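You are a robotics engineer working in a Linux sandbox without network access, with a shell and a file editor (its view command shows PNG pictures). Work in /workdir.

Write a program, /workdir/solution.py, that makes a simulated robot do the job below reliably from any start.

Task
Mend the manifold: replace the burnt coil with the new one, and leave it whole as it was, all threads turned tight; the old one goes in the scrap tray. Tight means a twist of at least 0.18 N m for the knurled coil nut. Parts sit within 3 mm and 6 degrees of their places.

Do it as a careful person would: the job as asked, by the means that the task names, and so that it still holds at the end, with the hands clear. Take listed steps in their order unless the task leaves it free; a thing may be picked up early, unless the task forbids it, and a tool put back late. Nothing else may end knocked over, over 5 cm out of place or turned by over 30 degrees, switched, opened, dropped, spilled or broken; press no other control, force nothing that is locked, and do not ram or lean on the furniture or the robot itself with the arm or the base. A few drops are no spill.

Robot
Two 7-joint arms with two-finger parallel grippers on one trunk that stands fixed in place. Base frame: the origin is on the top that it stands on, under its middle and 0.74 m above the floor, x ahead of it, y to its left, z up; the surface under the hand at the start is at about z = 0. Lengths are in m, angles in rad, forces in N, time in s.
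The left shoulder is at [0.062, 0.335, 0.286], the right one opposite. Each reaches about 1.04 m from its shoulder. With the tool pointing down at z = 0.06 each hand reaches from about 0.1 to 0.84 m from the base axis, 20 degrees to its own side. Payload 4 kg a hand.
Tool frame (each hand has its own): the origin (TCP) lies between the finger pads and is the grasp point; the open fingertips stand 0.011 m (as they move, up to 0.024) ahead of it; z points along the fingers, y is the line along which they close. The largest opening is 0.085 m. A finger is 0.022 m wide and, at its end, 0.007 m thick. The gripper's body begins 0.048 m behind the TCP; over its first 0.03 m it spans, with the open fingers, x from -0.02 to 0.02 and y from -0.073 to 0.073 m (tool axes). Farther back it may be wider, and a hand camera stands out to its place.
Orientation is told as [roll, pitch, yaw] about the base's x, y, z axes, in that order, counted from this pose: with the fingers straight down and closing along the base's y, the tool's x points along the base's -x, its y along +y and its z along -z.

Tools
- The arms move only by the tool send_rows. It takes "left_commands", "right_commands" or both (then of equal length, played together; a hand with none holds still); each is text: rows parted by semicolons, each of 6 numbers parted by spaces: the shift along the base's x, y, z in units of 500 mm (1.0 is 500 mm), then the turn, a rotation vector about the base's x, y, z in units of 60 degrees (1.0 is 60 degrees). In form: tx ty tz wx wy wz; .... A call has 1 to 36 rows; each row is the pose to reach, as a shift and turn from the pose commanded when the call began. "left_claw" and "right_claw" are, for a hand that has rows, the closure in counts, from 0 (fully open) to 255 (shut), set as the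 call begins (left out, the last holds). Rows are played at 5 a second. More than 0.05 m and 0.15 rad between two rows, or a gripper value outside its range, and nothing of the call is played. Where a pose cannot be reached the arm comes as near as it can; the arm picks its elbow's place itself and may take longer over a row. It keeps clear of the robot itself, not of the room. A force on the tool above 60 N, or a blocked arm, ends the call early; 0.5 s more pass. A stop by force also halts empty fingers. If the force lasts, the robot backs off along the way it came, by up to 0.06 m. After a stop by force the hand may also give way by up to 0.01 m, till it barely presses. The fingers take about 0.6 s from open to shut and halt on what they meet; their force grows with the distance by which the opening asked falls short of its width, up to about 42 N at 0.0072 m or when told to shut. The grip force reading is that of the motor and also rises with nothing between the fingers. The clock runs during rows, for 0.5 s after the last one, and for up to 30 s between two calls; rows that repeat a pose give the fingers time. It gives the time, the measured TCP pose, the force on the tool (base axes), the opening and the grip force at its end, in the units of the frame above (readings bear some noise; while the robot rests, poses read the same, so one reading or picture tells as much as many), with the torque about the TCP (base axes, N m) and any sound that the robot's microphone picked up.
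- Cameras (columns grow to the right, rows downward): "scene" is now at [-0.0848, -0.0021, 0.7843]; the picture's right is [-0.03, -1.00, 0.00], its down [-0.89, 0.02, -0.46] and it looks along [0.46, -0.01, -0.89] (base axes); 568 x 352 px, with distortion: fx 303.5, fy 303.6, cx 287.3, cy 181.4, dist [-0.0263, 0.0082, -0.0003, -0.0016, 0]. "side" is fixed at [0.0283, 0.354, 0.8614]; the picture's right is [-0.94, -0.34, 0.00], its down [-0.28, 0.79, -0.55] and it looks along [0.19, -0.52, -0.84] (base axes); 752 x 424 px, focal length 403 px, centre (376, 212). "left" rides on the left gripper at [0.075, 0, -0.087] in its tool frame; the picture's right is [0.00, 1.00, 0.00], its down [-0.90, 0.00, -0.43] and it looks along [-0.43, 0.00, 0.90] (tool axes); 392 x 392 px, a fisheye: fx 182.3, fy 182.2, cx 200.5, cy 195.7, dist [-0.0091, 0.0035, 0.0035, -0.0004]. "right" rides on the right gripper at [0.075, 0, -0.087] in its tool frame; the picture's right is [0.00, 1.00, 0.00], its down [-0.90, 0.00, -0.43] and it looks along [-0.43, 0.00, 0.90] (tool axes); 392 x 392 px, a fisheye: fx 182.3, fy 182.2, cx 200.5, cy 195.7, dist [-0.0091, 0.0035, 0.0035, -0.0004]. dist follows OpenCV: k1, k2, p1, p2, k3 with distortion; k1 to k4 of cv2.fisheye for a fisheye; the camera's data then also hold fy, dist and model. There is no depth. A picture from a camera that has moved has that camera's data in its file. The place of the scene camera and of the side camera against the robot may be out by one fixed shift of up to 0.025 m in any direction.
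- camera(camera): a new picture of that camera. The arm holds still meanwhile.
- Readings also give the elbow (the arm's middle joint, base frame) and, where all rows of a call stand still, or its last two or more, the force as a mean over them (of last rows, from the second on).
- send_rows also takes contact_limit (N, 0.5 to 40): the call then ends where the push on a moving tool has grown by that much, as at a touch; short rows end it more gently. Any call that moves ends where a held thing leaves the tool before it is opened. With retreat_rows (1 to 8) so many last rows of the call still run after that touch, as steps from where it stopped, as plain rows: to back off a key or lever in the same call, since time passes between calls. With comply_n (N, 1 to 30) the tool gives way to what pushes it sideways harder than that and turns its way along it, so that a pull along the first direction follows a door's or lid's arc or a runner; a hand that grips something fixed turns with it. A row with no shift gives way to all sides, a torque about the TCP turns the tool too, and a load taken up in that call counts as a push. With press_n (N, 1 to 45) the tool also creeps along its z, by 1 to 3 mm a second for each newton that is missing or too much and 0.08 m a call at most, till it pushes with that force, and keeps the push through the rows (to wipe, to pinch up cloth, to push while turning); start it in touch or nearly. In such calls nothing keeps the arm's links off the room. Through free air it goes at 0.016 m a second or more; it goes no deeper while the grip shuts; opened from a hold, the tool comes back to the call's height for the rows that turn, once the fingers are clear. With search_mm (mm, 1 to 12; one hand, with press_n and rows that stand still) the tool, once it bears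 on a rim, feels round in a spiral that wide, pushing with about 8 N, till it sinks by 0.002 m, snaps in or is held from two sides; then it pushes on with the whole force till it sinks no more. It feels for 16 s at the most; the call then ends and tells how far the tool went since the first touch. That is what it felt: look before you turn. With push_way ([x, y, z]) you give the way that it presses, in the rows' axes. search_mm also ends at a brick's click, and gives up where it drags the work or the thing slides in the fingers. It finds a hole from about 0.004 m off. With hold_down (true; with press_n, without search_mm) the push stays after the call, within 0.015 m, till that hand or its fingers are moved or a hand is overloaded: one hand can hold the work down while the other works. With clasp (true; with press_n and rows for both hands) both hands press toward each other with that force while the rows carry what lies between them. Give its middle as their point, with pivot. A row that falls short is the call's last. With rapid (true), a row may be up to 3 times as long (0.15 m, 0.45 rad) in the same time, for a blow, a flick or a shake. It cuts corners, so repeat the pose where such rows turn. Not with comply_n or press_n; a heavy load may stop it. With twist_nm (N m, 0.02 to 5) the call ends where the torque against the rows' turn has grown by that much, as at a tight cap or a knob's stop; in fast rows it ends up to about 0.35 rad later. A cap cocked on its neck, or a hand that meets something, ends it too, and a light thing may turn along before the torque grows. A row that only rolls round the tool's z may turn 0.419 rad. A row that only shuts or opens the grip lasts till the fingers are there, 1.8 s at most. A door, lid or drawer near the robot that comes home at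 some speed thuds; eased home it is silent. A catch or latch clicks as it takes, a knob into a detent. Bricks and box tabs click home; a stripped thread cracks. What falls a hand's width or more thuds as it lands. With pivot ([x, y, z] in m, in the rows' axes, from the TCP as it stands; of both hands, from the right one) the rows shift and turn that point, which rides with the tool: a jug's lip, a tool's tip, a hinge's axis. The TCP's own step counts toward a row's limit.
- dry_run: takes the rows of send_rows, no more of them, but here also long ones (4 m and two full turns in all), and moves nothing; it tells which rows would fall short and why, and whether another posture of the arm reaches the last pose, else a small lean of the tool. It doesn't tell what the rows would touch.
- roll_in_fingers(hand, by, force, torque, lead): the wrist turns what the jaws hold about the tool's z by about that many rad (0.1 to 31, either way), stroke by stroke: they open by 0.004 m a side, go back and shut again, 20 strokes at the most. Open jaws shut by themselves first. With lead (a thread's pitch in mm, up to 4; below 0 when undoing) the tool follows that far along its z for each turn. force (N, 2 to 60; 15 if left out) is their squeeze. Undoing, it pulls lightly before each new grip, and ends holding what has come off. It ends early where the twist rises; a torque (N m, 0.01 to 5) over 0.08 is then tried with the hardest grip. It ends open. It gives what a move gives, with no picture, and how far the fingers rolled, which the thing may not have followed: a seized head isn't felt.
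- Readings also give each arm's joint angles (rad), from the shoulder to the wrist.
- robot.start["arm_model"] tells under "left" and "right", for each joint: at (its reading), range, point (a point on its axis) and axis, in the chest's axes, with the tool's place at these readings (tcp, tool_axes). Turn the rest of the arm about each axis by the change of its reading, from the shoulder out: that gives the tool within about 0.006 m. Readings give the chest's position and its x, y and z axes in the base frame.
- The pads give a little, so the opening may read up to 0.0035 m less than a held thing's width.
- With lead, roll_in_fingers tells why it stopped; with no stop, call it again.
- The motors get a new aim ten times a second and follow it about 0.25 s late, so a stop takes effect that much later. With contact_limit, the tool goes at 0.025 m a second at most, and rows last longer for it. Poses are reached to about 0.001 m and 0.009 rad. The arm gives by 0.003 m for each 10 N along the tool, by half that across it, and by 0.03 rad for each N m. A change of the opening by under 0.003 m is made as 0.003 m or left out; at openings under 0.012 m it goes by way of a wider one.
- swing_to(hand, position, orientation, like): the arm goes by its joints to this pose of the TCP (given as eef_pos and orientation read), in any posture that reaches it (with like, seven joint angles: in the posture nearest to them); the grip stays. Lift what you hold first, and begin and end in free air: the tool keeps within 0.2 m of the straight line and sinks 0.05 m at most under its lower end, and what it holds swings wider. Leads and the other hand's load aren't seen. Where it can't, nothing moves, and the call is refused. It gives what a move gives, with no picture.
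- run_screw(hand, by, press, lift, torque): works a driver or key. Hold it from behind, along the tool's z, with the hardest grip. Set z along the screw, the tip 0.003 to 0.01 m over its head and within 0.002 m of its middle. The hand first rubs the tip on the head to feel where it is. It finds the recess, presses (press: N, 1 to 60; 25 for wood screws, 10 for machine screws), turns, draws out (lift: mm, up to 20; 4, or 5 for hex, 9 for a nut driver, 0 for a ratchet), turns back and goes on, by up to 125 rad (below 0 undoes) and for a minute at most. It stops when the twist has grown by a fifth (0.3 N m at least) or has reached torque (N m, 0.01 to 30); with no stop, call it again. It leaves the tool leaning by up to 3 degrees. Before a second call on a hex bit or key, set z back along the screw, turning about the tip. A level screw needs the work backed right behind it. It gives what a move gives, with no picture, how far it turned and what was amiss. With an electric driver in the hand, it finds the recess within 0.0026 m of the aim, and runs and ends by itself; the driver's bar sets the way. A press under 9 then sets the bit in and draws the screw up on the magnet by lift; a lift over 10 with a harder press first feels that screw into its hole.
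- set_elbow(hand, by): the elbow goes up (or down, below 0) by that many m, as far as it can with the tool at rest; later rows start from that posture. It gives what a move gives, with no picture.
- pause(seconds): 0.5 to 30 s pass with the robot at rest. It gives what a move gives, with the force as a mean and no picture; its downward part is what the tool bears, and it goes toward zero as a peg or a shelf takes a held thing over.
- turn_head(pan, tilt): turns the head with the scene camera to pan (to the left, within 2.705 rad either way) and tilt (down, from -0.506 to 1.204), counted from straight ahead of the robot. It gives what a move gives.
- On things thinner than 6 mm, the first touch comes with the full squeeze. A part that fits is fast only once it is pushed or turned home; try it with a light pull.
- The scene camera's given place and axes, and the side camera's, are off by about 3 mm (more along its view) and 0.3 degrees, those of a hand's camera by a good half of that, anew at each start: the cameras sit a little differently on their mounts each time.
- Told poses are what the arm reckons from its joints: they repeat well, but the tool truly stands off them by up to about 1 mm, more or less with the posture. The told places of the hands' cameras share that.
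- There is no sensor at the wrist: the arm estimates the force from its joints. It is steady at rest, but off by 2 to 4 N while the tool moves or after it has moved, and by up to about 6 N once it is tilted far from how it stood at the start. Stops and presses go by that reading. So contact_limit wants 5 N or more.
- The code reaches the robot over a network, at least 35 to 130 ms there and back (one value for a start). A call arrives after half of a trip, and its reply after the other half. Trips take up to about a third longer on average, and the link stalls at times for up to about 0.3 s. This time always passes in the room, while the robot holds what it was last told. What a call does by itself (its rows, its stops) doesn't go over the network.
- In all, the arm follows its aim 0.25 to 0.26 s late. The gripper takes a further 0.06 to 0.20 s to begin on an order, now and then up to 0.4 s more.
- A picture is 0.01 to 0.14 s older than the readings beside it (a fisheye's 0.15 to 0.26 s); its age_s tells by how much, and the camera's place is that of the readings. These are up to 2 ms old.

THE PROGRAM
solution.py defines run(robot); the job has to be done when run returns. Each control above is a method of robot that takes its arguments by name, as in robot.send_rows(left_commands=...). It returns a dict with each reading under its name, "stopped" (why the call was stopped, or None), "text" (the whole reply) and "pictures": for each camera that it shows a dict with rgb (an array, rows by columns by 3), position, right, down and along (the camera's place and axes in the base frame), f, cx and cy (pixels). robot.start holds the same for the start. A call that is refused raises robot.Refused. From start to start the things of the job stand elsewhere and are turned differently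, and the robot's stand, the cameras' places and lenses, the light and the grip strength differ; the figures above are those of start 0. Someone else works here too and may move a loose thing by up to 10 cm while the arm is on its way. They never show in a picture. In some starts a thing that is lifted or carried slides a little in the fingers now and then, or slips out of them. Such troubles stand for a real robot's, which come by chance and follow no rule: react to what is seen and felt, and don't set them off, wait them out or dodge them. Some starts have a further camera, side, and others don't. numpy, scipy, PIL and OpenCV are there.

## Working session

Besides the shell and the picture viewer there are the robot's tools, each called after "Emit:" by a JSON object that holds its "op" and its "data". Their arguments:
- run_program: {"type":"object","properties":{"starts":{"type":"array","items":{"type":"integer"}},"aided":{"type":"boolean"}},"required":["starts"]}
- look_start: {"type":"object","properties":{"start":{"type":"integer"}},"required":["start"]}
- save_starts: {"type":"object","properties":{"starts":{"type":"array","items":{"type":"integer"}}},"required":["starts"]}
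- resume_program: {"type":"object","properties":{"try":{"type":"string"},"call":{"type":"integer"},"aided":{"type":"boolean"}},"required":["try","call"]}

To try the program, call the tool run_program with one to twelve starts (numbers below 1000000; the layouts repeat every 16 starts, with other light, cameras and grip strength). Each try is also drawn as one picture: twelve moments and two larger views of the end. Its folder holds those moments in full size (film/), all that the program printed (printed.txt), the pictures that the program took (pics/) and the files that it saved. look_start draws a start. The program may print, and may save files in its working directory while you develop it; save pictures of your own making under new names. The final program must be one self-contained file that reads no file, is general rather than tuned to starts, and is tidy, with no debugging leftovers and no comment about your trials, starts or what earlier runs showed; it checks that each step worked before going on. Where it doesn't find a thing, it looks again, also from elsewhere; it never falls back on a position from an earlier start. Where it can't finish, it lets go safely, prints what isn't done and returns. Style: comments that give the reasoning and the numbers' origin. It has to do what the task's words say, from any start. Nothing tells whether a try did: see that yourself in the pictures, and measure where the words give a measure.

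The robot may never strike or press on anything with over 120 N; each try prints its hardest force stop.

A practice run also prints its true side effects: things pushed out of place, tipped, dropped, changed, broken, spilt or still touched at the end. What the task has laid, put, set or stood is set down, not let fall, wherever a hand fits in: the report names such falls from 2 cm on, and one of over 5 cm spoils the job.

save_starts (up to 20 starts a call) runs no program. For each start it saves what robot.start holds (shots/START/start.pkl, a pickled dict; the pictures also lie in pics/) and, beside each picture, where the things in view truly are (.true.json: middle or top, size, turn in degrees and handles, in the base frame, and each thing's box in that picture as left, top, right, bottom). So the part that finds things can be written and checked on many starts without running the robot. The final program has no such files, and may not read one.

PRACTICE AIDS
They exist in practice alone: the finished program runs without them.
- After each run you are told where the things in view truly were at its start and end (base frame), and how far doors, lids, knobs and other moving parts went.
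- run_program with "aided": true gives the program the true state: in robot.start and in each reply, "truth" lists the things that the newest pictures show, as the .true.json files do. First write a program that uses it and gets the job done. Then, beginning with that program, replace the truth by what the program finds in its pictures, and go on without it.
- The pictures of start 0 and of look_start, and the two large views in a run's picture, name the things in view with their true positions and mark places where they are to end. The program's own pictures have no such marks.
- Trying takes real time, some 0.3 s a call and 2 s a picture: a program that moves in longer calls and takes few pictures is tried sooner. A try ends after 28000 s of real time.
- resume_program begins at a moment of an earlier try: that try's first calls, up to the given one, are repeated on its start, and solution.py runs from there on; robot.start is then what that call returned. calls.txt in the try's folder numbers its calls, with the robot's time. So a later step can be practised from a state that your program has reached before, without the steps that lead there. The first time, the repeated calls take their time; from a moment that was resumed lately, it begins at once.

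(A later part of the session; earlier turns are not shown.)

```bash
cd /workdir && sed -n 1,530p solution.py
```

```text
"""Mend the manifold: swap its burnt coil for the new one.

The stem carries the coil, over it the knurled nut, and on top a push-fit drain elbow. The program
pulls off the elbow, unscrews the nut, lays the burnt coil in the scrap tray, and then fits the new
coil, the nut and the elbow in turn. Last it tries the blue coil's nut, since all threads are to be tight.

Things are found by matching their shapes to the pictures of the hand cameras, which are the only
ones near enough for fits of under a millimetre. A part is looked for anew before each grip and after
each fit, so one that was moved, or has slipped and tumbled, is picked up from where it lies now.
"""
import functools
import itertools
import re
from collections import namedtuple

import cv2
import numpy as np
from numpy.linalg import inv, norm
from scipy import ndimage
from scipy.spatial.transform import Rotation

# ---------------------------------------------------------------- geometry
# Poses are 4 x 4 matrices in the base frame.

MM = 1e-3
X, Y, Z = np.eye(3)
TOOL_DOWN = np.diag([-1.0, 1.0, -1.0])  # the tool's axes at roll = pitch = yaw = 0


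def rot(vector):
    return Rotation.from_rotvec(vector).as_matrix()


def rotvec(matrix):
    return Rotation.from_matrix(matrix).as_rotvec()


def wrap(angle):
    return (angle + np.pi) % (2 * np.pi) - np.pi


def heading(angle):
    return np.array([np.cos(angle), np.sin(angle), 0.0])


def pose(place=(0, 0, 0), axes=np.eye(3)):
    matrix = np.eye(4)
    matrix[:3, :3], matrix[:3, 3] = axes, place
    return matrix


def placed(at, points):
    return points @ at[:3, :3].T + at[:3, 3]


def shifted(at, by):
    return pose(by) @ at


def turned(at, by):
    """The pose turned about its own origin by a rotation vector in base axes."""
    return pose(at[:3, 3], rot(by) @ at[:3, :3])


def swung(at, place, angle):
    """The pose turned about the vertical through a place."""
    return pose(place, rot(Z * angle)) @ shifted(at, -place)


def apart(a, b):
    """Distance and angle between two poses."""
    return norm(a[:3, 3] - b[:3, 3]), norm(rotvec(a[:3, :3] @ b[:3, :3].T))


def righting(axis):
    """The smallest turn that makes `axis` point up."""
    about = np.cross(axis, Z)
    return about / max(norm(about), 1e-9) * np.arctan2(norm(about), axis[2])


def tilt(at):
    """A thing's angle from upright."""
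    return np.arccos(np.clip(at[2, 2], -1, 1))


def lean(at):
    """A tool's angle from pointing straight down."""
    return np.pi - tilt(at)


def levelled(at):
    """The pose tipped onto the face that is most nearly down."""
    up = at[:3, abs(at[2, :3]).argmax()]
    return turned(at, righting(up * np.sign(up[2])))


def tool(place, yaw, tip=(0, 0, 0)):
    """A tool pose: fingers down, turned by `yaw`, then by the rotation vector `tip`."""
    return pose(place, rot(tip) @ rot(Z * yaw) @ TOOL_DOWN)


def yaw_and_tip(at):
    tip = -righting(-at[:3, 2])
    level = rot(-tip) @ at[:3, :3] @ TOOL_DOWN
    return np.arctan2(level[1, 0], level[0, 0]), tip


# ---------------------------------------------------------------- shapes
# Sizes are in mm, measured in close pictures of the things.


class Solid:
    """A convex prism: a polygon across `axis`, drawn out over `span`."""

    def __init__(self, polygon, axis, span, paint, smooth=False):
        def spatial(flat, along):
            return np.roll(np.column_stack([np.full(len(flat), along), flat]), axis, 1)

        polygon = np.array(polygon, float)
        low, high = (spatial(polygon, end) * MM for end in span)
        step = np.roll(polygon, -1, 0) - polygon
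        sides = spatial(step[:, ::-1] * [1, -1] / norm(step, axis=1)[:, None], 0.0)
        cap = np.eye(3)[axis]
        self.paint = paint
        self.corners = np.vstack([low, high])
        self.normals = np.vstack([sides, -cap, cap])
        self.offsets = (self.normals @ self.corners.T).max(1)
        # An edge is its two ends and, on a round side, the two faces that meet in it:
        # there it shows only where it is the outline.
        self.edges = []
        for i in range(len(polygon)):
            faces = (sides[i - 1], sides[i]) if smooth else (0 * cap, 0 * cap)
            self.edges += [(low[i], high[i], *faces)]
            self.edges += [(ring[i - 1], ring[i], 0 * cap, 0 * cap) for ring in (low, high)]


def box(x, y, z, paint=None):
    (x0, x1), (y0, y1) = sorted(x), sorted(y)
    return Solid([(x0, y0), (x1, y0), (x1, y1), (x0, y1)], 2, sorted(z), paint)


def rod(middle, radius, axis, span, paint=None):
    angles = np.arange(16) * np.pi / 8
    ring = radius * 1.01 * np.column_stack([np.cos(angles), np.sin(angles)])  # 1.01: same area
    return Solid(middle + ring, axis, sorted(span), paint, smooth=True)


def both(half, middle=0.0):
    return middle - half, middle + half


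class Shape:
    """Solids that move together, with points along their edges for matching pictures."""

    def __init__(self, solids, spacing=1.5 * MM):
        self.solids, self.paints = solids, [s.paint for s in solids]
        self.corners = np.vstack([s.corners for s in solids])
        self.normals = np.vstack([s.normals for s in solids])
        # Shrunk by a hair, so that no solid hides its own edges.
        self.offsets = np.concatenate([s.offsets for s in solids]) - 0.02 * MM
        self.first = np.cumsum([0] + [len(s.normals) for s in solids[:-1]])
        rows = []
        for a, b, *faces in (edge for s in solids for edge in s.edges):
            count = round(norm(b - a) / spacing)
            rows += [(a + (b - a) * (k + 0.5) / count, (b - a) / count, *faces) for k in range(count)]
        self.points, self.steps, *self.faces = np.array(rows).transpose(1, 0, 2)

    def cast(self, at, eye, targets):
        """Where the rays from `eye` first meet the shape (1 is at the target), and in which solid."""
        rate = (targets - eye) @ at[:3, :3] @ self.normals.T + 1e-12
        way = (self.offsets - self.normals @ placed(inv(at), eye)) / rate
        enter = np.maximum.reduceat(np.where(rate < 0, way, 0), self.first, -1)
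        leave = np.minimum.reduceat(np.where(rate > 0, way, np.inf), self.first, -1)
        enter[enter >= leave] = np.inf
        return enter.min(-1), enter.argmin(-1)

    def distance(self, at, points):
        """How far the points stay outside the shape, at the least."""
        points = placed(inv(at), points)
        near = np.all((points > self.corners.min(0) - 0.02) & (points < self.corners.max(0) + 0.02), axis=1)
        return np.maximum.reduceat(points[near] @ self.normals.T - self.offsets, self.first, -1).min(initial=0.02)

    def foot(self, at):
        return placed(at, self.corners)[:, 2].min()


# The parts have their origin on the bore at half height, z up the stem, y to the manifold's back.
def coil_solids(band, body, x=0.0, z=0.0):
    solids = [box(both(16.5, x), both(12.1), both(17.4, z), band),
              box(both(9.6, x), (-21, -16.8), (z + 1.2, z + 12.1), body)]  # the plug
    for side in (-1, 1):
        solids += [box(both(14.8, x), (side * 12.1, side * 16.8), both(15.1, z), body),
                   box(both(0.5, x + side * 6.1), (-28, -21), (z + 4.4, z + 10.2), "pin"),
                   rod((x, 0), 4.7, 2, (z + side * 17.4, z + side * 17.5), "black")]
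    return solids


def nut_solids(x=0.0, z=0.0):
    return [rod((x, 0), 12.8, 2, both(6, z), "white"),
            rod((x, 0), 3.6, 2, (z + 6, z + 6.1), "bore"),
            rod((x, 0), 3.6, 2, (z - 6, z - 6.1), "bore")]


def elbow_solids(x=0.0, z=0.0):
    return [rod((x, 0), 7.8, 2, (z - 9.8, z + 8.7), "green"),
            rod((z + 5.2, x), 3.5, 1, (0, 21.6), "green"),  # the spout
            rod((x, 0), 3.4, 2, (z - 9.8, z - 9.9), "black")]


# The manifold's origin is under its middle. The blue coil's stack is at +x and never changes.
STEM = 42
COIL_SEAT, NUT_SEAT, ELBOW_SEAT, STEM_TOP = 60, 83.7, 103.3, 104


def manifold_solids():
    return [box(both(88), both(52), (0, 10), "grey"),
            box(both(64), both(13.6), (10, 34.5), "brass"),
            box(both(66), (17.6, 20.9), (10, 53.2), "wall"),
            rod((0, 22), 3.6, 0, both(80.9), "brass"),
            rod((22, 0), 8.3, 1, (-20, 0), "brass"),
            rod((22, 0), 3.2, 1, (-31.3, 0), "brass"),
            rod((-STEM, 0), 4.3, 2, (34.5, 87.4), "wall"),
            rod((-STEM, 0), 2.8, 2, (87.4, STEM_TOP), "brass"),
            *coil_solids("steel", "blue", STEM, COIL_SEAT),
            *nut_solids(STEM, NUT_SEAT), *elbow_solids(STEM, ELBOW_SEAT)]


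TRAY_FLOOR = 4


def tray_solids():
    return ([box(both(62), both(52), (0, TRAY_FLOOR), "red")]
            + [box((s * 62, s * 65), both(55), (0, 30), "red") for s in (-1, 1)]
            + [box(both(62), (s * 52, s * 55), (0, 30), "red") for s in (-1, 1)])


def fingertip(opening):
    """How far the fingertips stand ahead of the TCP: they ride on 57 mm links."""
    return np.sqrt(0.0571 ** 2 - (opening / 2 - 0.0049) ** 2) - 0.032


def hand_solids(opening):
    """The gripper in its tool frame: pads, finger backs, links and body."""
    half, tip = opening / 2 / MM, fingertip(opening) / MM
    solids = [box(both(20), both(45), (-78, -48)), rod((0, 0), 46, 2, (-150, -78))]
    for side in (-1, 1):
        solids += [box(both(11), (side * half, side * (half + 8)), (tip - 40, tip)),
                   box(both(11), (side * (half + 8), side * (half + 17)), (tip - 45, tip - 12)),
                   box(both(20), (side * (half + 2), side * (half / 4 + 62)), (-78, tip - 40))]
    return solids


CAMERA, CAMERA_AXIS = np.array([[0.075, 0, -0.087], [-0.43, 0, 0.9]])  # in the tool's frame


@functools.cache
def hand_outline(opening):
    """Points all over the gripper, its camera and the wrist behind them."""
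    body, flange, *fingers = hand_solids(opening)
    camera, wrist = box((40, 100), both(22), (-125, -72)), rod((0, 0), 48, 2, (-360, -150))
    shapes = Shape([body, flange, camera, wrist], 8 * MM), Shape(fingers, 3 * MM)
    return np.vstack([points for shape in shapes for points in (shape.corners, shape.points)])


# ---------------------------------------------------------------- seeing

# The table in 4 mm cells, as far as the arms work on it.
CELL = 0.004
GRID = np.stack(np.meshgrid(np.arange(-0.12, 0.64, CELL), np.arange(-0.85, 0.85, CELL), [0.0],
                            indexing="ij"), -1)[:, :, 0]

# Colours as log ratios to the table around them, which takes out light and colour cast:
# mean and spread of brightness, red over green and blue over green.
PAINTS = {
    "table": ((0, 0, -0.005), (0.15, 0.025, 0.035)),
    "black": ((-1.5, 0.08, 0.03), (0.65, 0.1, 0.15)),
    "burnt": ((-1.7, 0.36, -0.1), (0.5, 0.16, 0.16)),
    "steel": ((-0.25, 0.11, -0.13), (0.45, 0.06, 0.1)),
    "white": ((-0.15, 0.09, -0.015), (0.4, 0.033, 0.037)),
    "bore": ((-0.9, 0.11, -0.03), (0.55, 0.1, 0.16)),
    "green": ((-0.9, -0.55, -0.31), (0.43, 0.22, 0.14)),
    "blue": ((-0.95, -0.17, 0.53), (0.43, 0.2, 0.23)),
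    "brass": ((-0.55, 0.27, -0.65), (0.48, 0.09, 0.23)),
    "pin": ((-0.7, 0.16, -0.19), (0.6, 0.13, 0.22)),
    "grey": ((-0.07, 0.075, 0.055), (0.25, 0.025, 0.035)),
    "wall": ((-0.9, 0.08, 0.06), (0.65, 0.1, 0.16)),
    "red": ((-0.9, 1.0, 0.05), (0.6, 0.37, 0.09)),
}
SLOTS = 8  # edge directions told apart


def unshaded(tone):
    """Shade is warmer than direct light, so colour goes with brightness: take that out."""
    return tone - np.float32([0, -0.06, 0.13]) * tone[..., :1].clip(-1, 0.5)


def blur(image, sigma):
    return cv2.GaussianBlur(image, (0, 0), sigma)


def sample(image, pixels):
    pixels = pixels.astype(np.float32)
    return cv2.remap(image, pixels[..., 0], pixels[..., 1], cv2.INTER_LINEAR)


class View:
    """A picture with its camera, and the things known to stand in the way."""

    def __init__(self, picture, screens=(), trim=np.zeros(6)):
        self.picture, self.screens = picture, list(screens)
        self.aim(trim)
        rgb = picture["rgb"].astype(np.float32)
        smooth = blur(rgb, 0.6)
        gain = np.sqrt(150 / (blur(rgb, 3).mean(-1, keepdims=True) + 10))  # edges are fainter in the dark
        self.slopes = [cv2.Sobel(smooth, -1, *order, ksize=1) / 2 * gain for order in ((1, 0), (0, 1))]
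        self.tone = self.relative_tone(rgb)
        self.evidence = self.weigh()

    def aim(self, trim):
        """Place the camera; `trim` is its shift and turn on its mount, in its own axes."""
        axes = np.column_stack([self.picture[key] for key in ("right", "down", "along")])
        # Calibrated against touch, the pictures are taken from 1.3 mm higher and pitched by 0.007 rad.
        self.eye = self.picture["position"] + axes @ trim[:3] + Z * 1.3 * MM
        self.axes = axes @ rot(trim[3:] + X * 0.007)

    def project(self, points):
        """Pixels by the fisheye model. Its centre counts from a pixel's corner, arrays from the middle."""
        camera = self.picture
        x, y, z = np.moveaxis((points - self.eye) @ self.axes, -1, 0)
        off = np.hypot(x, y) + 1e-12
        angle = np.arctan2(off, z)
        scale = angle * np.polyval([*camera["dist"][3::-1], 1], angle ** 2) / off
        return np.stack([camera["cx"] + camera["f"] * x * scale,
                         camera["cy"] + camera["fy"] * y * scale], -1) - 0.5

    def sees(self, points, screens=(), among=True):
        radius = len(self.picture["rgb"]) / 2  # of the round picture, whose rim is dark
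        clear = (norm(self.project(points) - radius, axis=-1) < radius - 10) & among
        for shape, at in [*self.screens, *screens]:
            clear[clear] = shape.cast(at, self.eye, points[clear])[0] > 1
        return clear

    def relative_tone(self, rgb):
        """Colours against the table's, which is the commonest bright one in front of the robot."""
        r, g, b = np.moveaxis(np.log(rgb + 10), -1, 0)
        tone = np.dstack([(r + g + b) / 3, r - g, b - g])
        smooth = blur(tone, 1.5)
        near = GRID[(abs(GRID[..., 0] - 0.15) < 0.17) & (norm((GRID - self.eye)[..., :2], axis=-1) < 0.5)]
        seen = sample(smooth, self.project(near)[:, None])[:, 0]
        seen = seen[seen[:, 0] > np.log(70)]
        steps = np.linspace(-0.5, 0.5, 101)
        counts = blur(np.histogram2d(seen[:, 1], seen[:, 2], [steps, steps])[0], 1.5)
        hue = steps[list(np.unravel_index(counts.argmax(), counts.shape))] + 0.005
        table = ((norm(smooth[..., 1:] - hue, axis=-1) < 0.05) & (smooth[..., 0] > np.log(60))).astype(float)
        weight = blur(table, 15)
        light = blur(table * tone[..., 0], 15) + 0.02 * np.median(seen[:, 0] if len(seen) else 5)
        return (tone - np.dstack([light / (weight + 0.02), *(np.full_like(light, h) for h in hue)])).astype(np.float32)

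    def weigh(self):
        """Per pixel: how much it speaks for an edge of each direction, and for each paint."""
        layers = []
        size = norm(np.stack(self.slopes), axis=(0, -1))
        for angle in np.arange(SLOTS) * np.pi / SLOTS:
            across = norm(self.slopes[0] * np.cos(angle) + self.slopes[1] * np.sin(angle), axis=-1)
            strength = np.maximum(2 * across ** 2 - size ** 2, 0)  # nil beyond 45 degrees off
            layers.append(1.5 * strength / (strength + 15 ** 2) - 0.4)
        # Any colour may turn up on a thing (glare, blur) or in the background.
        stray = 0.3
        tone = unshaded(self.tone)
        density = [np.exp(-0.5 * (((tone - mean) / spread) ** 2).sum(-1)) / (15.7 * spread.prod())
                   for mean, spread in np.float32(list(PAINTS.values()))]
        background = 0.5 * density[0] + 0.5 * np.mean(density, 0) + stray
        layers += [np.clip(np.log((d + stray) / background) / 2, -1, 1) for d in density]
        return np.stack(layers, -1, dtype=np.float16)

    def edges(self, shape, at, screens=()):
        """The shape's visible edge points: places, pixels, normals and lengths in the picture."""
        sight = placed(inv(at), self.eye) - shape.points
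        keep = np.prod([(sight * face).sum(1) for face in shape.faces], 0) <= 0
        points, steps = placed(at, shape.points[keep]), shape.steps[keep] @ at[:3, :3].T
        keep = (shape.cast(at, self.eye, points)[0] > 0.998) & self.sees(points, screens)
        points, steps = points[keep], steps[keep]
        pixels = self.project(points)
        along = (self.project(points + steps / 10) - pixels) * 10
        lengths = norm(along, axis=1) + 1e-9
        return points, pixels, along[:, ::-1] * [-1, 1] / lengths[:, None], lengths

    def marks(self, shape, at, screens=()):
        """What the shape would show at this pose: pixels, their evidence layers and weights."""
        _, pixels, normals, lengths = self.edges(shape, at, screens)
        slots = np.rint(np.arctan2(normals[:, 1], normals[:, 0]) / np.pi * SLOTS).astype(int) % SLOTS
        # Paint is sampled by a square net of rays over the shape.
        corners = placed(at, shape.corners)
        ahead = corners.mean(0) - self.eye
        right = np.cross(self.axes[:, 1], ahead)
        frame = np.array([v / norm(v) for v in (right, np.cross(ahead, right), ahead)])
        flat = (corners - self.eye) @ frame.T
        flat = flat[:, :2] / flat[:, 2:]
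        mesh = np.sqrt(np.prod(np.ptp(flat, axis=0)) / 300)
        u, v = np.meshgrid(*(np.arange(f.min() + mesh / 2, f.max(), mesh) for f in flat.T))
        rays = np.column_stack([u.ravel(), v.ravel(), np.ones(u.size)]) @ frame
        way, solid = shape.cast(at, self.eye, self.eye + rays)
        hit = np.isfinite(way)
        points = self.eye + rays[hit] * way[hit, None]
        keep = self.sees(points, screens)
        paints = np.array([SLOTS + list(PAINTS).index(p) for p in shape.paints])[solid[hit][keep]]
        area = (mesh * self.picture["f"]) ** 2
        return (np.vstack([pixels, self.project(points[keep])]), np.r_[slots, paints],
                np.r_[lengths, np.full(len(paints), area / 4)])


def score(shape, at, views, screens=()):
    """The evidence for a pose, in all and per unit of what should show (-1 to 1)."""
    total, weight = 0.0, 1e-6
    for view in views:
        pixels, layers, weights = view.marks(shape, at, screens)
        u, v = np.rint(pixels).astype(int).T
        total += weights @ view.evidence[v, u, layers]
        weight += weights.sum()
    return total, total / weight


def search(shape, poses, shifts, views, screens=(), keep=6):
    """Try every pose at every shift; return the best ones that differ from each other."""
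    middle = poses[0][:3, 3]
    totals = np.zeros((len(poses), len(shifts)))
    for view in views:
        # Over so short a way a shift just slides the picture.
        spread = blur(np.float32(view.evidence), 0.8)
        height, width, depth = spread.shape
        slide = np.rint(view.project(middle + shifts) - view.project(middle)).astype(int)
        slides, which = np.unique(slide @ [depth, depth * width], return_inverse=True)
        for total, at in zip(totals, poses):
            pixels, layers, weights = view.marks(shape, at, screens)
            cells = np.rint(pixels).astype(int) @ [depth, depth * width] + layers
            total += (weights @ spread.take(cells[:, None] + slides, mode="clip"))[which]
    found = []
    for k in np.argsort(-totals.max(1)):
        at = shifted(poses[k], shifts[totals[k].argmax()])
        if all(apart(at, other)[1] > 0.6 for other in found):
            found.append(at)
        if len(found) == keep:
            break
    return found


def patches(views, paint, size, height, where):
    """The places at that height that show most of a paint, `size` apart, best first."""
    points = GRID + Z * height
    layer = SLOTS + list(PAINTS).index(paint)
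    total = sum(sample(np.float32(view.evidence[..., layer]), view.project(points)).clip(0)
                * view.sees(points, among=where) for view in views)
    total = blur(total, size / 6 / CELL)
    peaks = (total == ndimage.maximum_filter(total, int(size / CELL))) & (total > 0.02)
    return points[peaks][np.argsort(-total[peaks])]


def disc(radius):
    return cv2.getStructuringElement(cv2.MORPH_ELLIPSE, (2 * int(radius / CELL) + 1,) * 2)


def bare_table(view):
    """The cells seen to be bare: wide, smooth stretches of the table's colour."""
    tone = blur(sample(view.tone, view.project(GRID)), 1.0)
    hue = norm(unshaded(tone)[..., 1:], axis=-1)  # the table is within 0.04 or so, white paper 0.06 or more off
    rough = norm(np.gradient(tone, axis=(0, 1)), axis=(0, -1))
    smooth = view.sees(GRID, among=(rough < 0.03) & (hue < 0.1) & (tone[..., 0] > -0.8))
    stretches, count = ndimage.label(cv2.morphologyEx(np.uint8(smooth), cv2.MORPH_OPEN, disc(0.012)))
    area = ndimage.sum(hue < 0.04, stretches, np.arange(count + 1)) * CELL ** 2
    return (area > 0.1 ** 2)[stretches] & (stretches > 0)


def nearest_edges(view, pixels, normals, reach):
    """Offset along each normal to the likeliest edge in the picture, and that edge's strength."""
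    offsets = np.linspace(-2.5, 2.5, 21) * reach
    line = pixels[:, None] + offsets[:, None] * normals[:, None]
    slope = norm(sum(sample(s, line) * n[:, None, None] for s, n in zip(view.slopes, normals.T)), axis=-1)
    before, here, after = slope[:, :-2], slope[:, 1:-1], slope[:, 2:]
    merit = here * (here >= before) * (here > after) * np.exp(-(offsets[1:-1] / reach) ** 2 / 4.5)
    best = np.arange(len(line)), merit.argmax(1)
    bend = np.minimum(before - 2 * here + after, -1e-6)
    peak = offsets[1:-1] + np.clip((before - after) / bend / 2, -1, 1) * reach / 4
    return peak[best], np.where(merit[best] > 0, here[best], 0)


def fit(shape, at, views, freedom, screens=(), trim=None, reaches=(3, 2.5, 2, 1.5, 1.2, 1, 1, 1)):
    """Pull the shape's edges onto those in the pictures (robust Gauss-Newton).

    `freedom` is the expected error of the pose: shift along and turn about the base's axes.
    Given `trim`, the mounting of the views' camera is solved for too, in place.
    """
    # A hand camera sits within about 1.5 mm and 0.2 degrees of where it is told to be.
    mounting = np.repeat([1.5 * MM, 0.003], 3) * (trim is not None)
    stiffness = 1 / np.maximum(np.r_[freedom, mounting], 1e-7) ** 2
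    change = np.r_[np.zeros(6), np.zeros(6) if trim is None else trim]
    for reach in reaches:
        normal, pull = np.diag(stiffness), -stiffness * change
        for view in views:
            if trim is not None:
                view.aim(trim)
            points, pixels, normals, lengths = view.edges(shape, at, screens)
            if not len(points):
                continue
            offsets, strengths = nearest_edges(view, pixels, normals, reach)
            rate = np.column_stack([((view.project(points + 1e-6 * axis) - pixels) * normals).sum(1) / 1e-6
                                    for axis in (X, Y, Z)])
            jacobian = np.hstack([rate, np.cross(points - at[:3, 3], rate), -rate @ view.axes,
                                  -np.cross(points - view.eye, rate) @ view.axes])
            weights = lengths / 2 * strengths ** 2 / (strengths ** 2 + 15 ** 2) / (1 + (offsets / reach) ** 2) ** 2
            normal += jacobian.T @ (weights[:, None] * jacobian)
            pull += jacobian.T @ (weights * offsets)
        step = np.linalg.solve(normal, pull)
        change += step
        at = turned(shifted(at, step[:3]), step[3:6])
        if trim is not None:
            trim[:] = change[6:]
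    return at


# ---------------------------------------------------------------- things

FACES = [np.eye(3), rot(X * np.pi)] + [rot(axis * np.pi / 2) for axis in (X, -X, Y, -Y)]
FLIPS = [pose(axes=rot(axis * np.pi)) for axis in (X, Y, Z)]
# A part that rests half on an 8 mm board or plate is tipped by about 22 degrees.
TIPS = [np.eye(3)] + [rot(axis * 0.38) for axis in (X, -X, Y, -Y)]
# Expected errors of a rough pose: shifts, then turns.
LEVEL = np.array([5 * MM, 5 * MM, 2 * MM, 0, 0, 0.1])
FREE = np.array([5 * MM, 5 * MM, 5 * MM, 0.25, 0.25, 0.25])
```

```bash
cd /workdir && sed -n 530,1000p solution.py
```

```text
GAP = 0.016  # the jaws come to a part this much wider than it is
HOVER = 0.045  # the hand comes in along its own axis from this far off, and leaves upwards by as much
# Where jaws can close on a part: their direction, middle and width, the hand's angles about that
# direction, and how far the pads may be off the middle. Lengths are in mm.
Span = namedtuple("Span", "across middle width angles play", defaults=(np.arange(24) * np.pi / 12, 5.5))
# One way to hold a part, with the tool's pose in the part's frame. With a `home` grip the hand points
# along the bore, as it must on the stem.
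Grip = namedtuple("Grip", "at width home play gap", defaults=(False, 0.0, GAP))


def cheapest_first(choices):
    return [choice for _, choice in sorted(choices, key=lambda entry: entry[0])]


def yaws(count):
    return [rot(Z * angle) for angle in np.arange(count) * 2 * np.pi / count]


def lattice(radius, step, heights=(0.0,)):
    span = np.arange(-radius, radius + step / 2, step)
    return np.array(list(itertools.product(span, span, heights)))


class Thing:
    """Something that stands level on the table, with its origin at its foot.

    It is sought by a patch of one paint: `mark` is that patch's middle and `size` its width, in mm.
    """

    def __init__(self, name, solids, paint, mark, size, spacing=2.5):
        self.name, self.shape = name, Shape(solids, spacing * MM)
        self.paint, self.mark, self.size = paint, np.array(mark) * MM, size * MM
        self.at = None  # its pose, while that is known
        self.sure = False  # whether that pose goes back to a close look
        self.last = np.array([0.2, 0.0, 0.0])  # where it was last; at first, the middle of the reach
        self.leads = []  # rough poses that remain to be looked at closely

    def lose(self):
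        if self.at is not None:
            self.last = self.at[:3, 3]
        self.at, self.sure, self.leads = None, False, []

    def attitudes(self):
        return [pose(-yaw @ self.mark, yaw) for yaw in yaws(24)]

    def sightings(self, views, screens, where):
        """Rough poses from distant views: the best matches, and those nearest its last place, first."""
        found = []
        for place in patches(views, self.paint, self.size, self.mark[2], where):
            poses = [shifted(at, place) for at in self.attitudes()]
            at = search(self.shape, poses, lattice(0.03, 0.003), views, screens, keep=1)[0]
            at = fit(self.shape, at, views, LEVEL, screens, reaches=(2, 1.5, 1))
            total, share = score(self.shape, at, views, screens)
            if share > 0.15:
                found.append((-total * share * np.exp(-norm((at[:3, 3] - self.last)[:2]) / 0.3), at))
        return cheapest_first(found)

    def match(self, guess, views, screens):
        """The best pose within 24 mm and 0.45 rad of the guess, tipped as that is, and its score per unit."""
        poses = [turned(guess, Z * angle) for angle in np.linspace(-0.45, 0.45, 9)]
        near = search(self.shape, poses, lattice(0.024, 0.002), views, screens, keep=1)
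        fits = [fit(self.shape, at, views, LEVEL, screens) for at in (guess, *near)]
        at = max(fits, key=lambda at: score(self.shape, at, views, screens)[0])
        return at, score(self.shape, at, views, screens)[1]

    def measure_camera(self, guess, views, screens):
        """Fit the pose and the camera's mounting together, and aim the views by that. Returns both.

        Edges at other heights can trap the fit, so it starts with the camera at three heights.
        """
        guess, fits = self.match(guess, views, screens)[0], []
        for height in (0, 0.003, -0.003):
            trim = np.r_[views[0].axes[2] * height, 0, 0, 0]
            at = fit(self.shape, shifted(guess, -Z * guess[2, 3]), views, LEVEL * [1, 1, 0.1, 1, 1, 1], screens,
                     trim, reaches=(3, 3, 2, 2, 1.5, 1.5) + (1,) * 6)
            fits.append((-score(self.shape, at, views, screens)[0], (at, trim)))
        at, trim = cheapest_first(fits)[0]
        for view in views:
            view.aim(trim)
        return at, trim

    def recognise(self, guess, views, screens):
        """The exact pose from close views, or None if it isn't there."""
        at, share = self.match(guess, views, screens)
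        return shifted(at, -Z * at[2, 3]) if share > 0.35 else None


class Part(Thing):
    """A part of the stack on the stem.

    `seat` is the height of its middle there (mm). The first of its `spans` is the one to use on the
    stem, and the fingertips go `reach` (mm) beyond a span's middle. `push` (N) takes it down the stem.
    """

    def __init__(self, name, solids, paint, seat, spans, reach, push, is_round=False):
        self.half = np.ptp(Shape(solids).corners[:, 2]) / 2
        super().__init__(name, solids, paint, (0, 0, self.half / MM), 40, spacing=1.5)
        self.seat, self.push, self.round = seat * MM, push, is_round
        self.mounted = False  # whether it is on the stem
        self.home = False  # whether the hand has pushed, turned or set it where it belongs
        self.grips = []
        for across, middle, width, angles, play in spans:
            for sign, angle in itertools.product((1, -1), angles):
                ahead = rot(across * angle) @ (Y if across[2] else -Z)
                axes = np.column_stack([np.cross(sign * across, ahead), sign * across, ahead])
                place = np.array(middle) * MM - ahead * (fingertip(width * MM) - reach * MM)
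                home = width == spans[0].width and abs(ahead[2]) > 0.99
                self.grips.append(Grip(pose(place, axes), width * MM, home, play * MM))
        self.home_grips = [grip._replace(play=0.0) for grip in self.grips if grip.home]
        self.fitting_grips = self.home_grips  # less those that the arm turns out not to bring to the stem

    def attitudes(self):
        return [pose(axes=yaw @ face) for face in FACES[::2] for yaw in yaws(16)]

    def recognise(self, guess, views, screens):
        at, share = self.match(guess, views, screens)
        if not self.sure or share < 0.42 or apart(at, guess)[0] > 0.008:
            at = self.tumbled(guess, views, screens)
        if not self.round:
            at = self.right_way_round(at, views, screens)
        # A true match scores 0.35 to 0.9 per unit; knobs and other look-alikes stay under 0.25.
        total, share = score(self.shape, at, views, screens)
        return at if share > 0.3 and total > 30 else None

    def right_way_round(self, at, views, screens):
        """A coil is nearly a cube. Its plug makes 5 to 20 % of the score, and chance up to 3 %."""
        flips = [fit(self.shape, at @ flip, views, LEVEL, screens, reaches=(2, 1.5, 1, 1)) for flip in FLIPS]
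        return max([at, *flips], key=lambda p: score(self.shape, p, views, screens)[0] * (1.03 if p is at else 1))

    def right_way_up(self, at, guess):
        """The nut looks alike both ways up, so it counts as upright unless it is known how it lay.

        If it has toppled off its rim, which takes it 19 mm along its axis, it lies on the face that went ahead.
        """
        axis = guess[:3, 2]
        up = axis - Z * (axis @ (at - guess)[:3, 3]) / 0.019 if self.sure else Z
        return at if at[:3, 2] @ up > 0 else at @ FLIPS[0]

    def tumbled(self, guess, views, screens):
        """The best pose near the guess, whichever way up."""
        shape = self.shape
        poses = [pose(guess[:3, 3], yaw @ tip @ face) for face in FACES for tip in TIPS for yaw in yaws(24)]
        found = search(shape, poses, lattice(0.018, 0.002, np.arange(-0.014, 0.04, 0.002)), views, screens, keep=8)
        fits = [fit(shape, at, views, FREE, screens) for at in (guess, *found)]
        fits += [fit(shape, levelled(at), views, LEVEL, screens, reaches=(2, 1.5, 1, 1)) for at in fits]
        if self.round:
            fits = [self.right_way_up(at, guess) for at in fits]

        def merit(at):
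            # Of poses that look much alike, the level, the upright and the expected one are likelier.
            shift, turn = apart(at, guess)
            likely = [apart(at, levelled(at))[1] < 1e-3, tilt(at) < 0.5, shift < 0.004 and turn < 0.3]
            return score(shape, at, views, screens)[0] * (1 + 0.06 * sum(likely)) * (shape.foot(at) > -0.005)

        return max(fits, key=merit)


class Room:
    """How high things stand on the table."""

    CLUTTER = 0.04  # for what isn't bare table, nor tall, nor known
    TALL = 0.28  # the leaflet on its stand is 0.265 high

    def __init__(self, things):
        self.things = things
        self.bare = np.zeros(GRID.shape[:2], bool)
        self.tall = np.full(self.bare.shape, self.TALL)

    def survey(self, views):
        self.bare = np.any([bare_table(view) for view in views], 0)
        self.tall[:] = 0
        # Beyond the robot's own columns and the known things, what hides a patch 0.2 m wide counts
        # as tall. The leaflet leans away from the robot, by 1 in 1.6; 1 in 2 leaves a margin.
        unknown = ~self.bare & (GRID[..., 0] > 0.12) & (self.heights(0.016, clutter=False) == 0)
        hidden = cv2.morphologyEx(np.uint8(unknown), cv2.MORPH_OPEN, disc(0.1)) > 0
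        rows = np.arange(len(hidden))[:, None]
        depth = (rows - np.maximum.accumulate(np.where(hidden, 0, rows))) * CELL
        self.tall = np.minimum(2 * depth, self.TALL)

    def screens(self, *without):
        return [(thing.shape, thing.at) for thing in self.things if thing.at is not None and thing not in without]

    def heights(self, margin, without=None, clutter=True):
        heights = np.maximum(self.tall, self.CLUTTER * ~self.bare * clutter)
        for shape, at in self.screens(without):
            for solid in shape.solids:
                corners = placed(at, solid.corners)
                outline = cv2.convexHull(np.int32(np.column_stack(cells(corners)[::-1])))
                block = cv2.fillConvexPoly(np.zeros_like(heights), outline, corners[:, 2].max())
                heights = np.maximum(heights, block)
        return cv2.dilate(heights, disc(margin))

    def space(self, part, at, grip):
        """By how much the hand clears all but the part: shut on it at that pose, and open on its way there."""
        shut, open_ = (hand_outline(round(grip.width + gap, 3)) for gap in (0, grip.gap))
        points = np.vstack([shut, *(open_ - Z * back for back in np.linspace(0, HOVER, 4))])
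        return min([clearance(self.tall, at, points) + 0.004]
                   + [shape.distance(there, placed(at, points)) for shape, there in self.screens(part)])


def cells(points):
    index = np.rint((points - GRID[0, 0]) / CELL).astype(int)
    return tuple(index[..., k].clip(0, GRID.shape[k] - 1) for k in (0, 1))


def clearance(heights, at, points):
    points = placed(at, points)
    return (points[:, 2] - heights[cells(points)]).min()


# ---------------------------------------------------------------- moving


class Setback(Exception):
    """Something went wrong that a fresh look and another try may put right."""


def backed(at):
    return at @ pose(-Z * HOVER)


def line(stops, step=0.04, turn=0.13):
    """Poses along straight lines through the stops, within a row's limits (0.05 m, 0.15 rad)."""
    poses = []
    for a, b in zip(stops, stops[1:]):
        shift, spin = b[:3, 3] - a[:3, 3], rotvec(b[:3, :3] @ a[:3, :3].T)
        count = int(np.ceil(max(norm(shift) / step, norm(spin) / turn, 1)))
        poses += [turned(shifted(a, shift * t), spin * t) for t in np.arange(1, count + 1) / count]
    return poses


class Arm:
    """One arm. Rows count from the commanded pose, which no reading tells: it is kept in `aim`."""

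    # From the arm's model: upper arm, forearm, wrist joint to TCP, and the shoulder's height.
    UPPER, FORE, WRIST, SHOULDER = 0.421, 0.314, 0.31, 0.286
    # The tool's roll against the arm's plane, short of the last joint's ends.
    ROLL = (0.4, 5.9)

    def __init__(self, robot, side, readings):
        self.robot, self.side, self.readings = robot, side, readings
        self.sign = 1 if side == "left" else -1
        self.base = np.array([0.062, 0.335 * self.sign, 0.0])
        self.aim = self.at
        self.trim = np.zeros(6)  # how its camera sits on the mount, once that is `measured`
        self.measured = False
        self.parked = False
        self.hold = None
        self.snapped = False  # whether the last push fit that it heard went in ("snap"), not out ("pop")

    def read(self, key):
        return self.readings[f"{self.side}_{key}"]

    @property
    def at(self):
        return pose(self.read("eef_pos"), Rotation.from_euler("xyz", self.read("orientation")).as_matrix() @ TOOL_DOWN)

    def call(self, name, **arguments):
        reply = getattr(self.robot, name)(**arguments)
        self.readings.update(reply)
        if sound := re.search(r"heard:.*\b(snap|pop)\b", reply["text"]):
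            self.snapped = sound[1] == "snap"
        return reply

    def bearing(self, place):
        x, y, _ = np.moveaxis(place - self.base, -1, 0)
        return np.hypot(x, y), np.arctan2(y, x)

    def strain(self, place):
        """How far a place lies outside the ring that the hand reaches well, pointing down."""
        return np.maximum(0.0, abs(self.bearing(place)[0] - 0.48) - 0.22)

    def wrist(self, at):
        """The wrist's distance, bearing and height from the shoulder, and the tool's roll."""
        place = placed(at, -Z * self.WRIST)
        distance, bearing = self.bearing(place)
        return distance, bearing, place[2] - self.SHOULDER, (yaw_and_tip(at)[0] - bearing) % (2 * np.pi)

    def likely(self, at):
        """A quick first test of reach. Folded to its end, the elbow leaves the wrist 0.243 m from the shoulder."""
        distance, _, height, roll = self.wrist(at)
        spare = 0.04 * lean(at)  # a leaning hand comes in sideways, which takes up reach
        return (0.25 + spare < np.hypot(distance, height) < self.UPPER + self.FORE - 0.01 - spare
                and self.ROLL[0] < roll < self.ROLL[1])

    def arc(self, stops):
        """Poses through the stops that go round the arm's column and keep the roll off its ends."""
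        def polar(at):
            _, bearing, _, roll = self.wrist(at)
            return np.array([*self.bearing(at[:3, 3]), at[2, 3], bearing + roll, *yaw_and_tip(at)[1]])

        poses = [stops[0]]
        for a, b in itertools.pairwise(map(polar, stops)):
            count = int(np.ceil(max(norm((b - a) / [0.04, 0.08, 0.04, 0.125, 0.125, 0.125, 1]), 1)))
            for distance, bearing, height, yaw, *tip in np.linspace(a, b, count + 1)[1:]:
                poses.append(tool(self.base + distance * heading(bearing) + Z * height, yaw, tip))
        return poses

    def rows(self, poses):
        rows, last = [], np.zeros(3)
        for at in poses:
            spin = rotvec(at[:3, :3] @ self.aim[:3, :3].T)
            other = spin * (1 - 2 * np.pi / max(norm(spin), 1e-9))  # the same turn, past half a circle
            last = min(spin, other, key=lambda v: norm(v - last))
            rows.append(" ".join(f"{v:.6f}" for v in (*(at - self.aim)[:3, 3] / 0.5, *last / np.radians(60))))
        return {f"{self.side}_commands": "; ".join(rows)}

    def reachable(self, poses):
        """How many of the poses are reached in turn, by dry run, and whether the last is out of all reach."""
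        picks = np.unique(np.linspace(0, len(poses) - 1, 36).astype(int))
        text = self.robot.dry_run(**self.rows([poses[k] for k in picks]))["text"]
        short = re.search(r"row (\d+)", text)
        return picks[int(short[1]) - 1] if short else len(poses), "no clear posture" in text

    def play(self, poses, **options):
        """Follow the poses. Returns whether a touch or twist that was asked for ended that."""
        for first in range(0, len(poses), 36):
            batch = poses[first:first + 36]
            reply = self.call("send_rows", **self.rows(batch), **options)
            text = reply["text"]
            if "lies on the row's line" in text:
                way = (batch[-1] - self.aim)[:3, 3]
                self.aim = shifted(self.aim, way * ((self.at - self.aim)[:3, 3] @ way) / (way @ way))
            elif reply["stopped"] or "out of reach" in text or "press_n" in options:
                self.aim = self.at
            else:
                self.aim = batch[-1]
            if trouble := re.search("out of reach|the held thing left the tool", text):
                raise Setback(trouble[0])
            if reply["stopped"]:
                if "asked" in reply["stopped"] or "search_mm" in options:
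                    return True
                raise Setback(reply["stopped"])
        return False

    def go(self, *stops, step=0.04, **options):
        return self.play(line([self.aim, *stops], step), **options)

    def go_towards(self, goal, step=0.012, **options):
        """Go straight, as far as the arm lets the hand."""
        path = line([self.aim, goal], step)
        self.play(path[:self.reachable(path)[0]], **options)

    def rise(self, by=HOVER):
        self.go_towards(shifted(self.aim, Z * by))

    def settle(self):
        """Poses are reached to about 1 mm and 0.009 rad; more than that means `aim` has drifted."""
        goal = self.aim
        shift, turn = apart(self.at, goal)
        if shift > 0.0012 or turn > 0.012:
            self.aim = self.at
            self.go(goal)

    def swing(self, distance, bearing):
        """Go high above the table by the joints, which also brings the elbow back to the top."""
        height = 0.42
        rise, upper, fore = height + self.WRIST - self.SHOULDER, self.UPPER, self.FORE
        elbow = np.arccos((distance ** 2 + rise ** 2 - upper ** 2 - fore ** 2) / (2 * upper * fore))
        shoulder = np.arctan2(distance, rise) - np.arctan2(fore * np.sin(elbow), upper + fore * np.cos(elbow))
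        place = self.base + distance * heading(bearing) + Z * height
        reply = self.call("swing_to", hand=self.side, position=place.tolist(),
                          orientation=[0.0, 0.0, wrap(bearing + np.pi)],
                          like=[-self.sign * bearing, shoulder, 0.0, elbow, 0.0, np.pi - shoulder - elbow, 0.0])
        self.aim = self.at if reply["stopped"] else tool(place, bearing + np.pi)
        if reply["stopped"]:
            raise Setback(reply["stopped"])

    def raise_elbow(self):
        self.call("set_elbow", hand=self.side, by=0.3)

    def grip(self, opening):
        counts = int(round(np.clip(1 - opening / 0.085, 0, 1) * 255))
        self.play([self.aim] * 3, **{f"{self.side}_claw": counts})

    def look(self):
        self.call("pause", seconds=0.7)  # pictures lag the readings, and the hand takes a moment to rest
        picture = self.robot.camera(camera=self.side)["pictures"][self.side]
        return View(picture, [(Shape(hand_solids(self.read("grip_width")), 0.05), self.at)], self.trim)

    def outline(self):
        """Points all over the hand and what it holds, in the tool's frame."""
        points = hand_outline(round(self.read("grip_width"), 3))
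        return np.vstack([points, placed(self.hold.at, self.hold.part.shape.corners)]) if self.hold else points


# ---------------------------------------------------------------- the job

STEEPEST = 1.1  # a hand that leans more than this would scrape the table
SLIDE = 0.022  # the fingers reach this far down a coil, so it may slide by that much and still be held
PITCH = 1.25 * MM  # M8
THREAD = 8 * MM  # from where the nut first rests on the thread to its seat
TIGHT = 0.18  # N m
RELEASE = 0.048  # jaws this far open clear the elbow's spout
LOOSE = 0.036  # the jaws' opening between two strokes on a nut
PATIENCE = 3000  # s on the robot's clock: about four times what the job takes

# What a hand holds: the part, its pose in the tool's frame and the jaws' width on it.
Hold = namedtuple("Hold", "part at width")


class Job:
    def __init__(self, robot):
        self.robot = robot
        readings = dict(robot.start)
        self.arms = [Arm(robot, side, readings) for side in ("left", "right")]
        self.worker = self.arms[0]  # the arm that works at the manifold
        self.manifold = Thing("manifold", manifold_solids(), "green", (STEM, 0, 108), 40)
        self.tray = Thing("scrap tray", tray_solids(), "red", (0, 0, 10), 200)
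        # The elbow snaps on at 15 to 18 N; the others slide, and need just more than the force's noise.
        coil = [Span(X, (0, 0, 0), 33), Span(Y, (0, -2, 0), 38), Span(Z, (0, 0, 0), 35)]
        nut = [Span(heading(k * np.pi / 4), (0, 0, 0), 25.6) for k in range(4)] + [Span(Z, (0, 0, 0), 13)]
        elbow = [Span(X, (0, 0, 0), 15.8), Span(Z, (0, 0, -0.5), 18.5)]
        for side in (1, -1):  # a fallen one is taken by an edge or corner of the pads, 1.5 mm from its spout
            elbow += [Span(Y, (0, 0, -10.8), 15.8, [side * np.pi / 2], 0),
                      Span(Y, (side * 9.2, 0, -8.2), 15.8, [side * np.pi / 4], 0)]
        self.burnt = Part("burnt coil", coil_solids("burnt", "burnt"), "burnt", COIL_SEAT, coil, 5, 10)
        self.coil = Part("new coil", coil_solids("steel", "black"), "black", COIL_SEAT, coil, 5, 10)
        self.nut = Part("nut", nut_solids(), "white", NUT_SEAT, nut, 4.5, 6, is_round=True)
        self.elbow = Part("elbow", elbow_solids(), "green", ELBOW_SEAT, elbow, 8, 23)
        self.parts = [self.burnt, self.coil, self.nut, self.elbow]
        self.room = Room([self.manifold, self.tray, *self.parts])
        self.close_ups = []  # the views of the thing that was found last
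        self.misses = []  # arm and pose of each try to grip since the last one that worked
        self.jolted = False  # the manifold isn't fixed, so work on it may shift it by a mm or two
        self.setbacks = 0  # since the hands were last cleared

    # ------------------------------------------------------------ getting about

    def use(self, arm):
        """Have the other arm out of the way, to its own side, and this one in front."""
        for other in self.arms:
            if other is not arm and not other.parked:
                self.withdraw(other)
                other.swing(0.48, 1.6 * other.sign)
                other.parked = True
        if arm.parked:
            arm.swing(0.38, -0.9 * arm.sign)
            arm.parked = False
        return arm

    def withdraw(self, arm):
        """Lift the hand above all that is on the table, so that it may swing."""
        distance, bearing = arm.bearing(arm.aim[:3, 3])
        roll = np.clip(arm.wrist(arm.aim)[3], 1.0, 5.3)
        if arm.aim[2, 3] < 0.38:
            place = arm.base + heading(bearing) * np.clip(distance, 0.3, 0.55) + Z * 0.39
            self.travel(arm, tool(place, bearing + roll))

    def arms_for(self, *places):
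        """The arms by how well they reach the places; the working one is worth 0.06 m of stretch."""
        return sorted(self.arms, key=lambda arm: sum(map(arm.strain, places)) - 0.06 * (arm is self.worker))

    def route(self, arm, goal, *beyond):
        """A way to the goal that stays just clear of all things, or None. The arm must reach `beyond` too."""
        heights = self.room.heights(0.012, arm.hold and arm.hold.part)
        outline, start = arm.outline(), arm.aim
        margin = SLIDE + 0.003 if arm.hold else 0.012
        # Where the camera would swing into the robot, the hand turns somewhere else on its way.
        turning = [start[:3, 3] + share * (goal - start)[:3, 3] + X * ahead
                   for ahead in (0.06, 0.12, 0) for share in (0.5, 0, 1)]
        for via in [[]] + [[pose(place, at[:3, :3]) for at in (start, goal)] for place in turning]:
            poses = arm.arc([start, *via, goal])
            lifts = ndimage.maximum_filter1d([max(0.0, margin - clearance(heights, at, outline)) for at in poses], 3)
            stops = [start, *(shifted(at, Z * lift) for at, lift in zip(poses, lifts)), goal]
            path = line([b for a, b in zip([None, *stops], stops) if a is None or max(apart(a, b)) > 1e-6] + [goal])
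            tried = path + line([goal, *beyond])
            reached, hopeless = arm.reachable(tried)
            if reached == len(tried):
                return path
```

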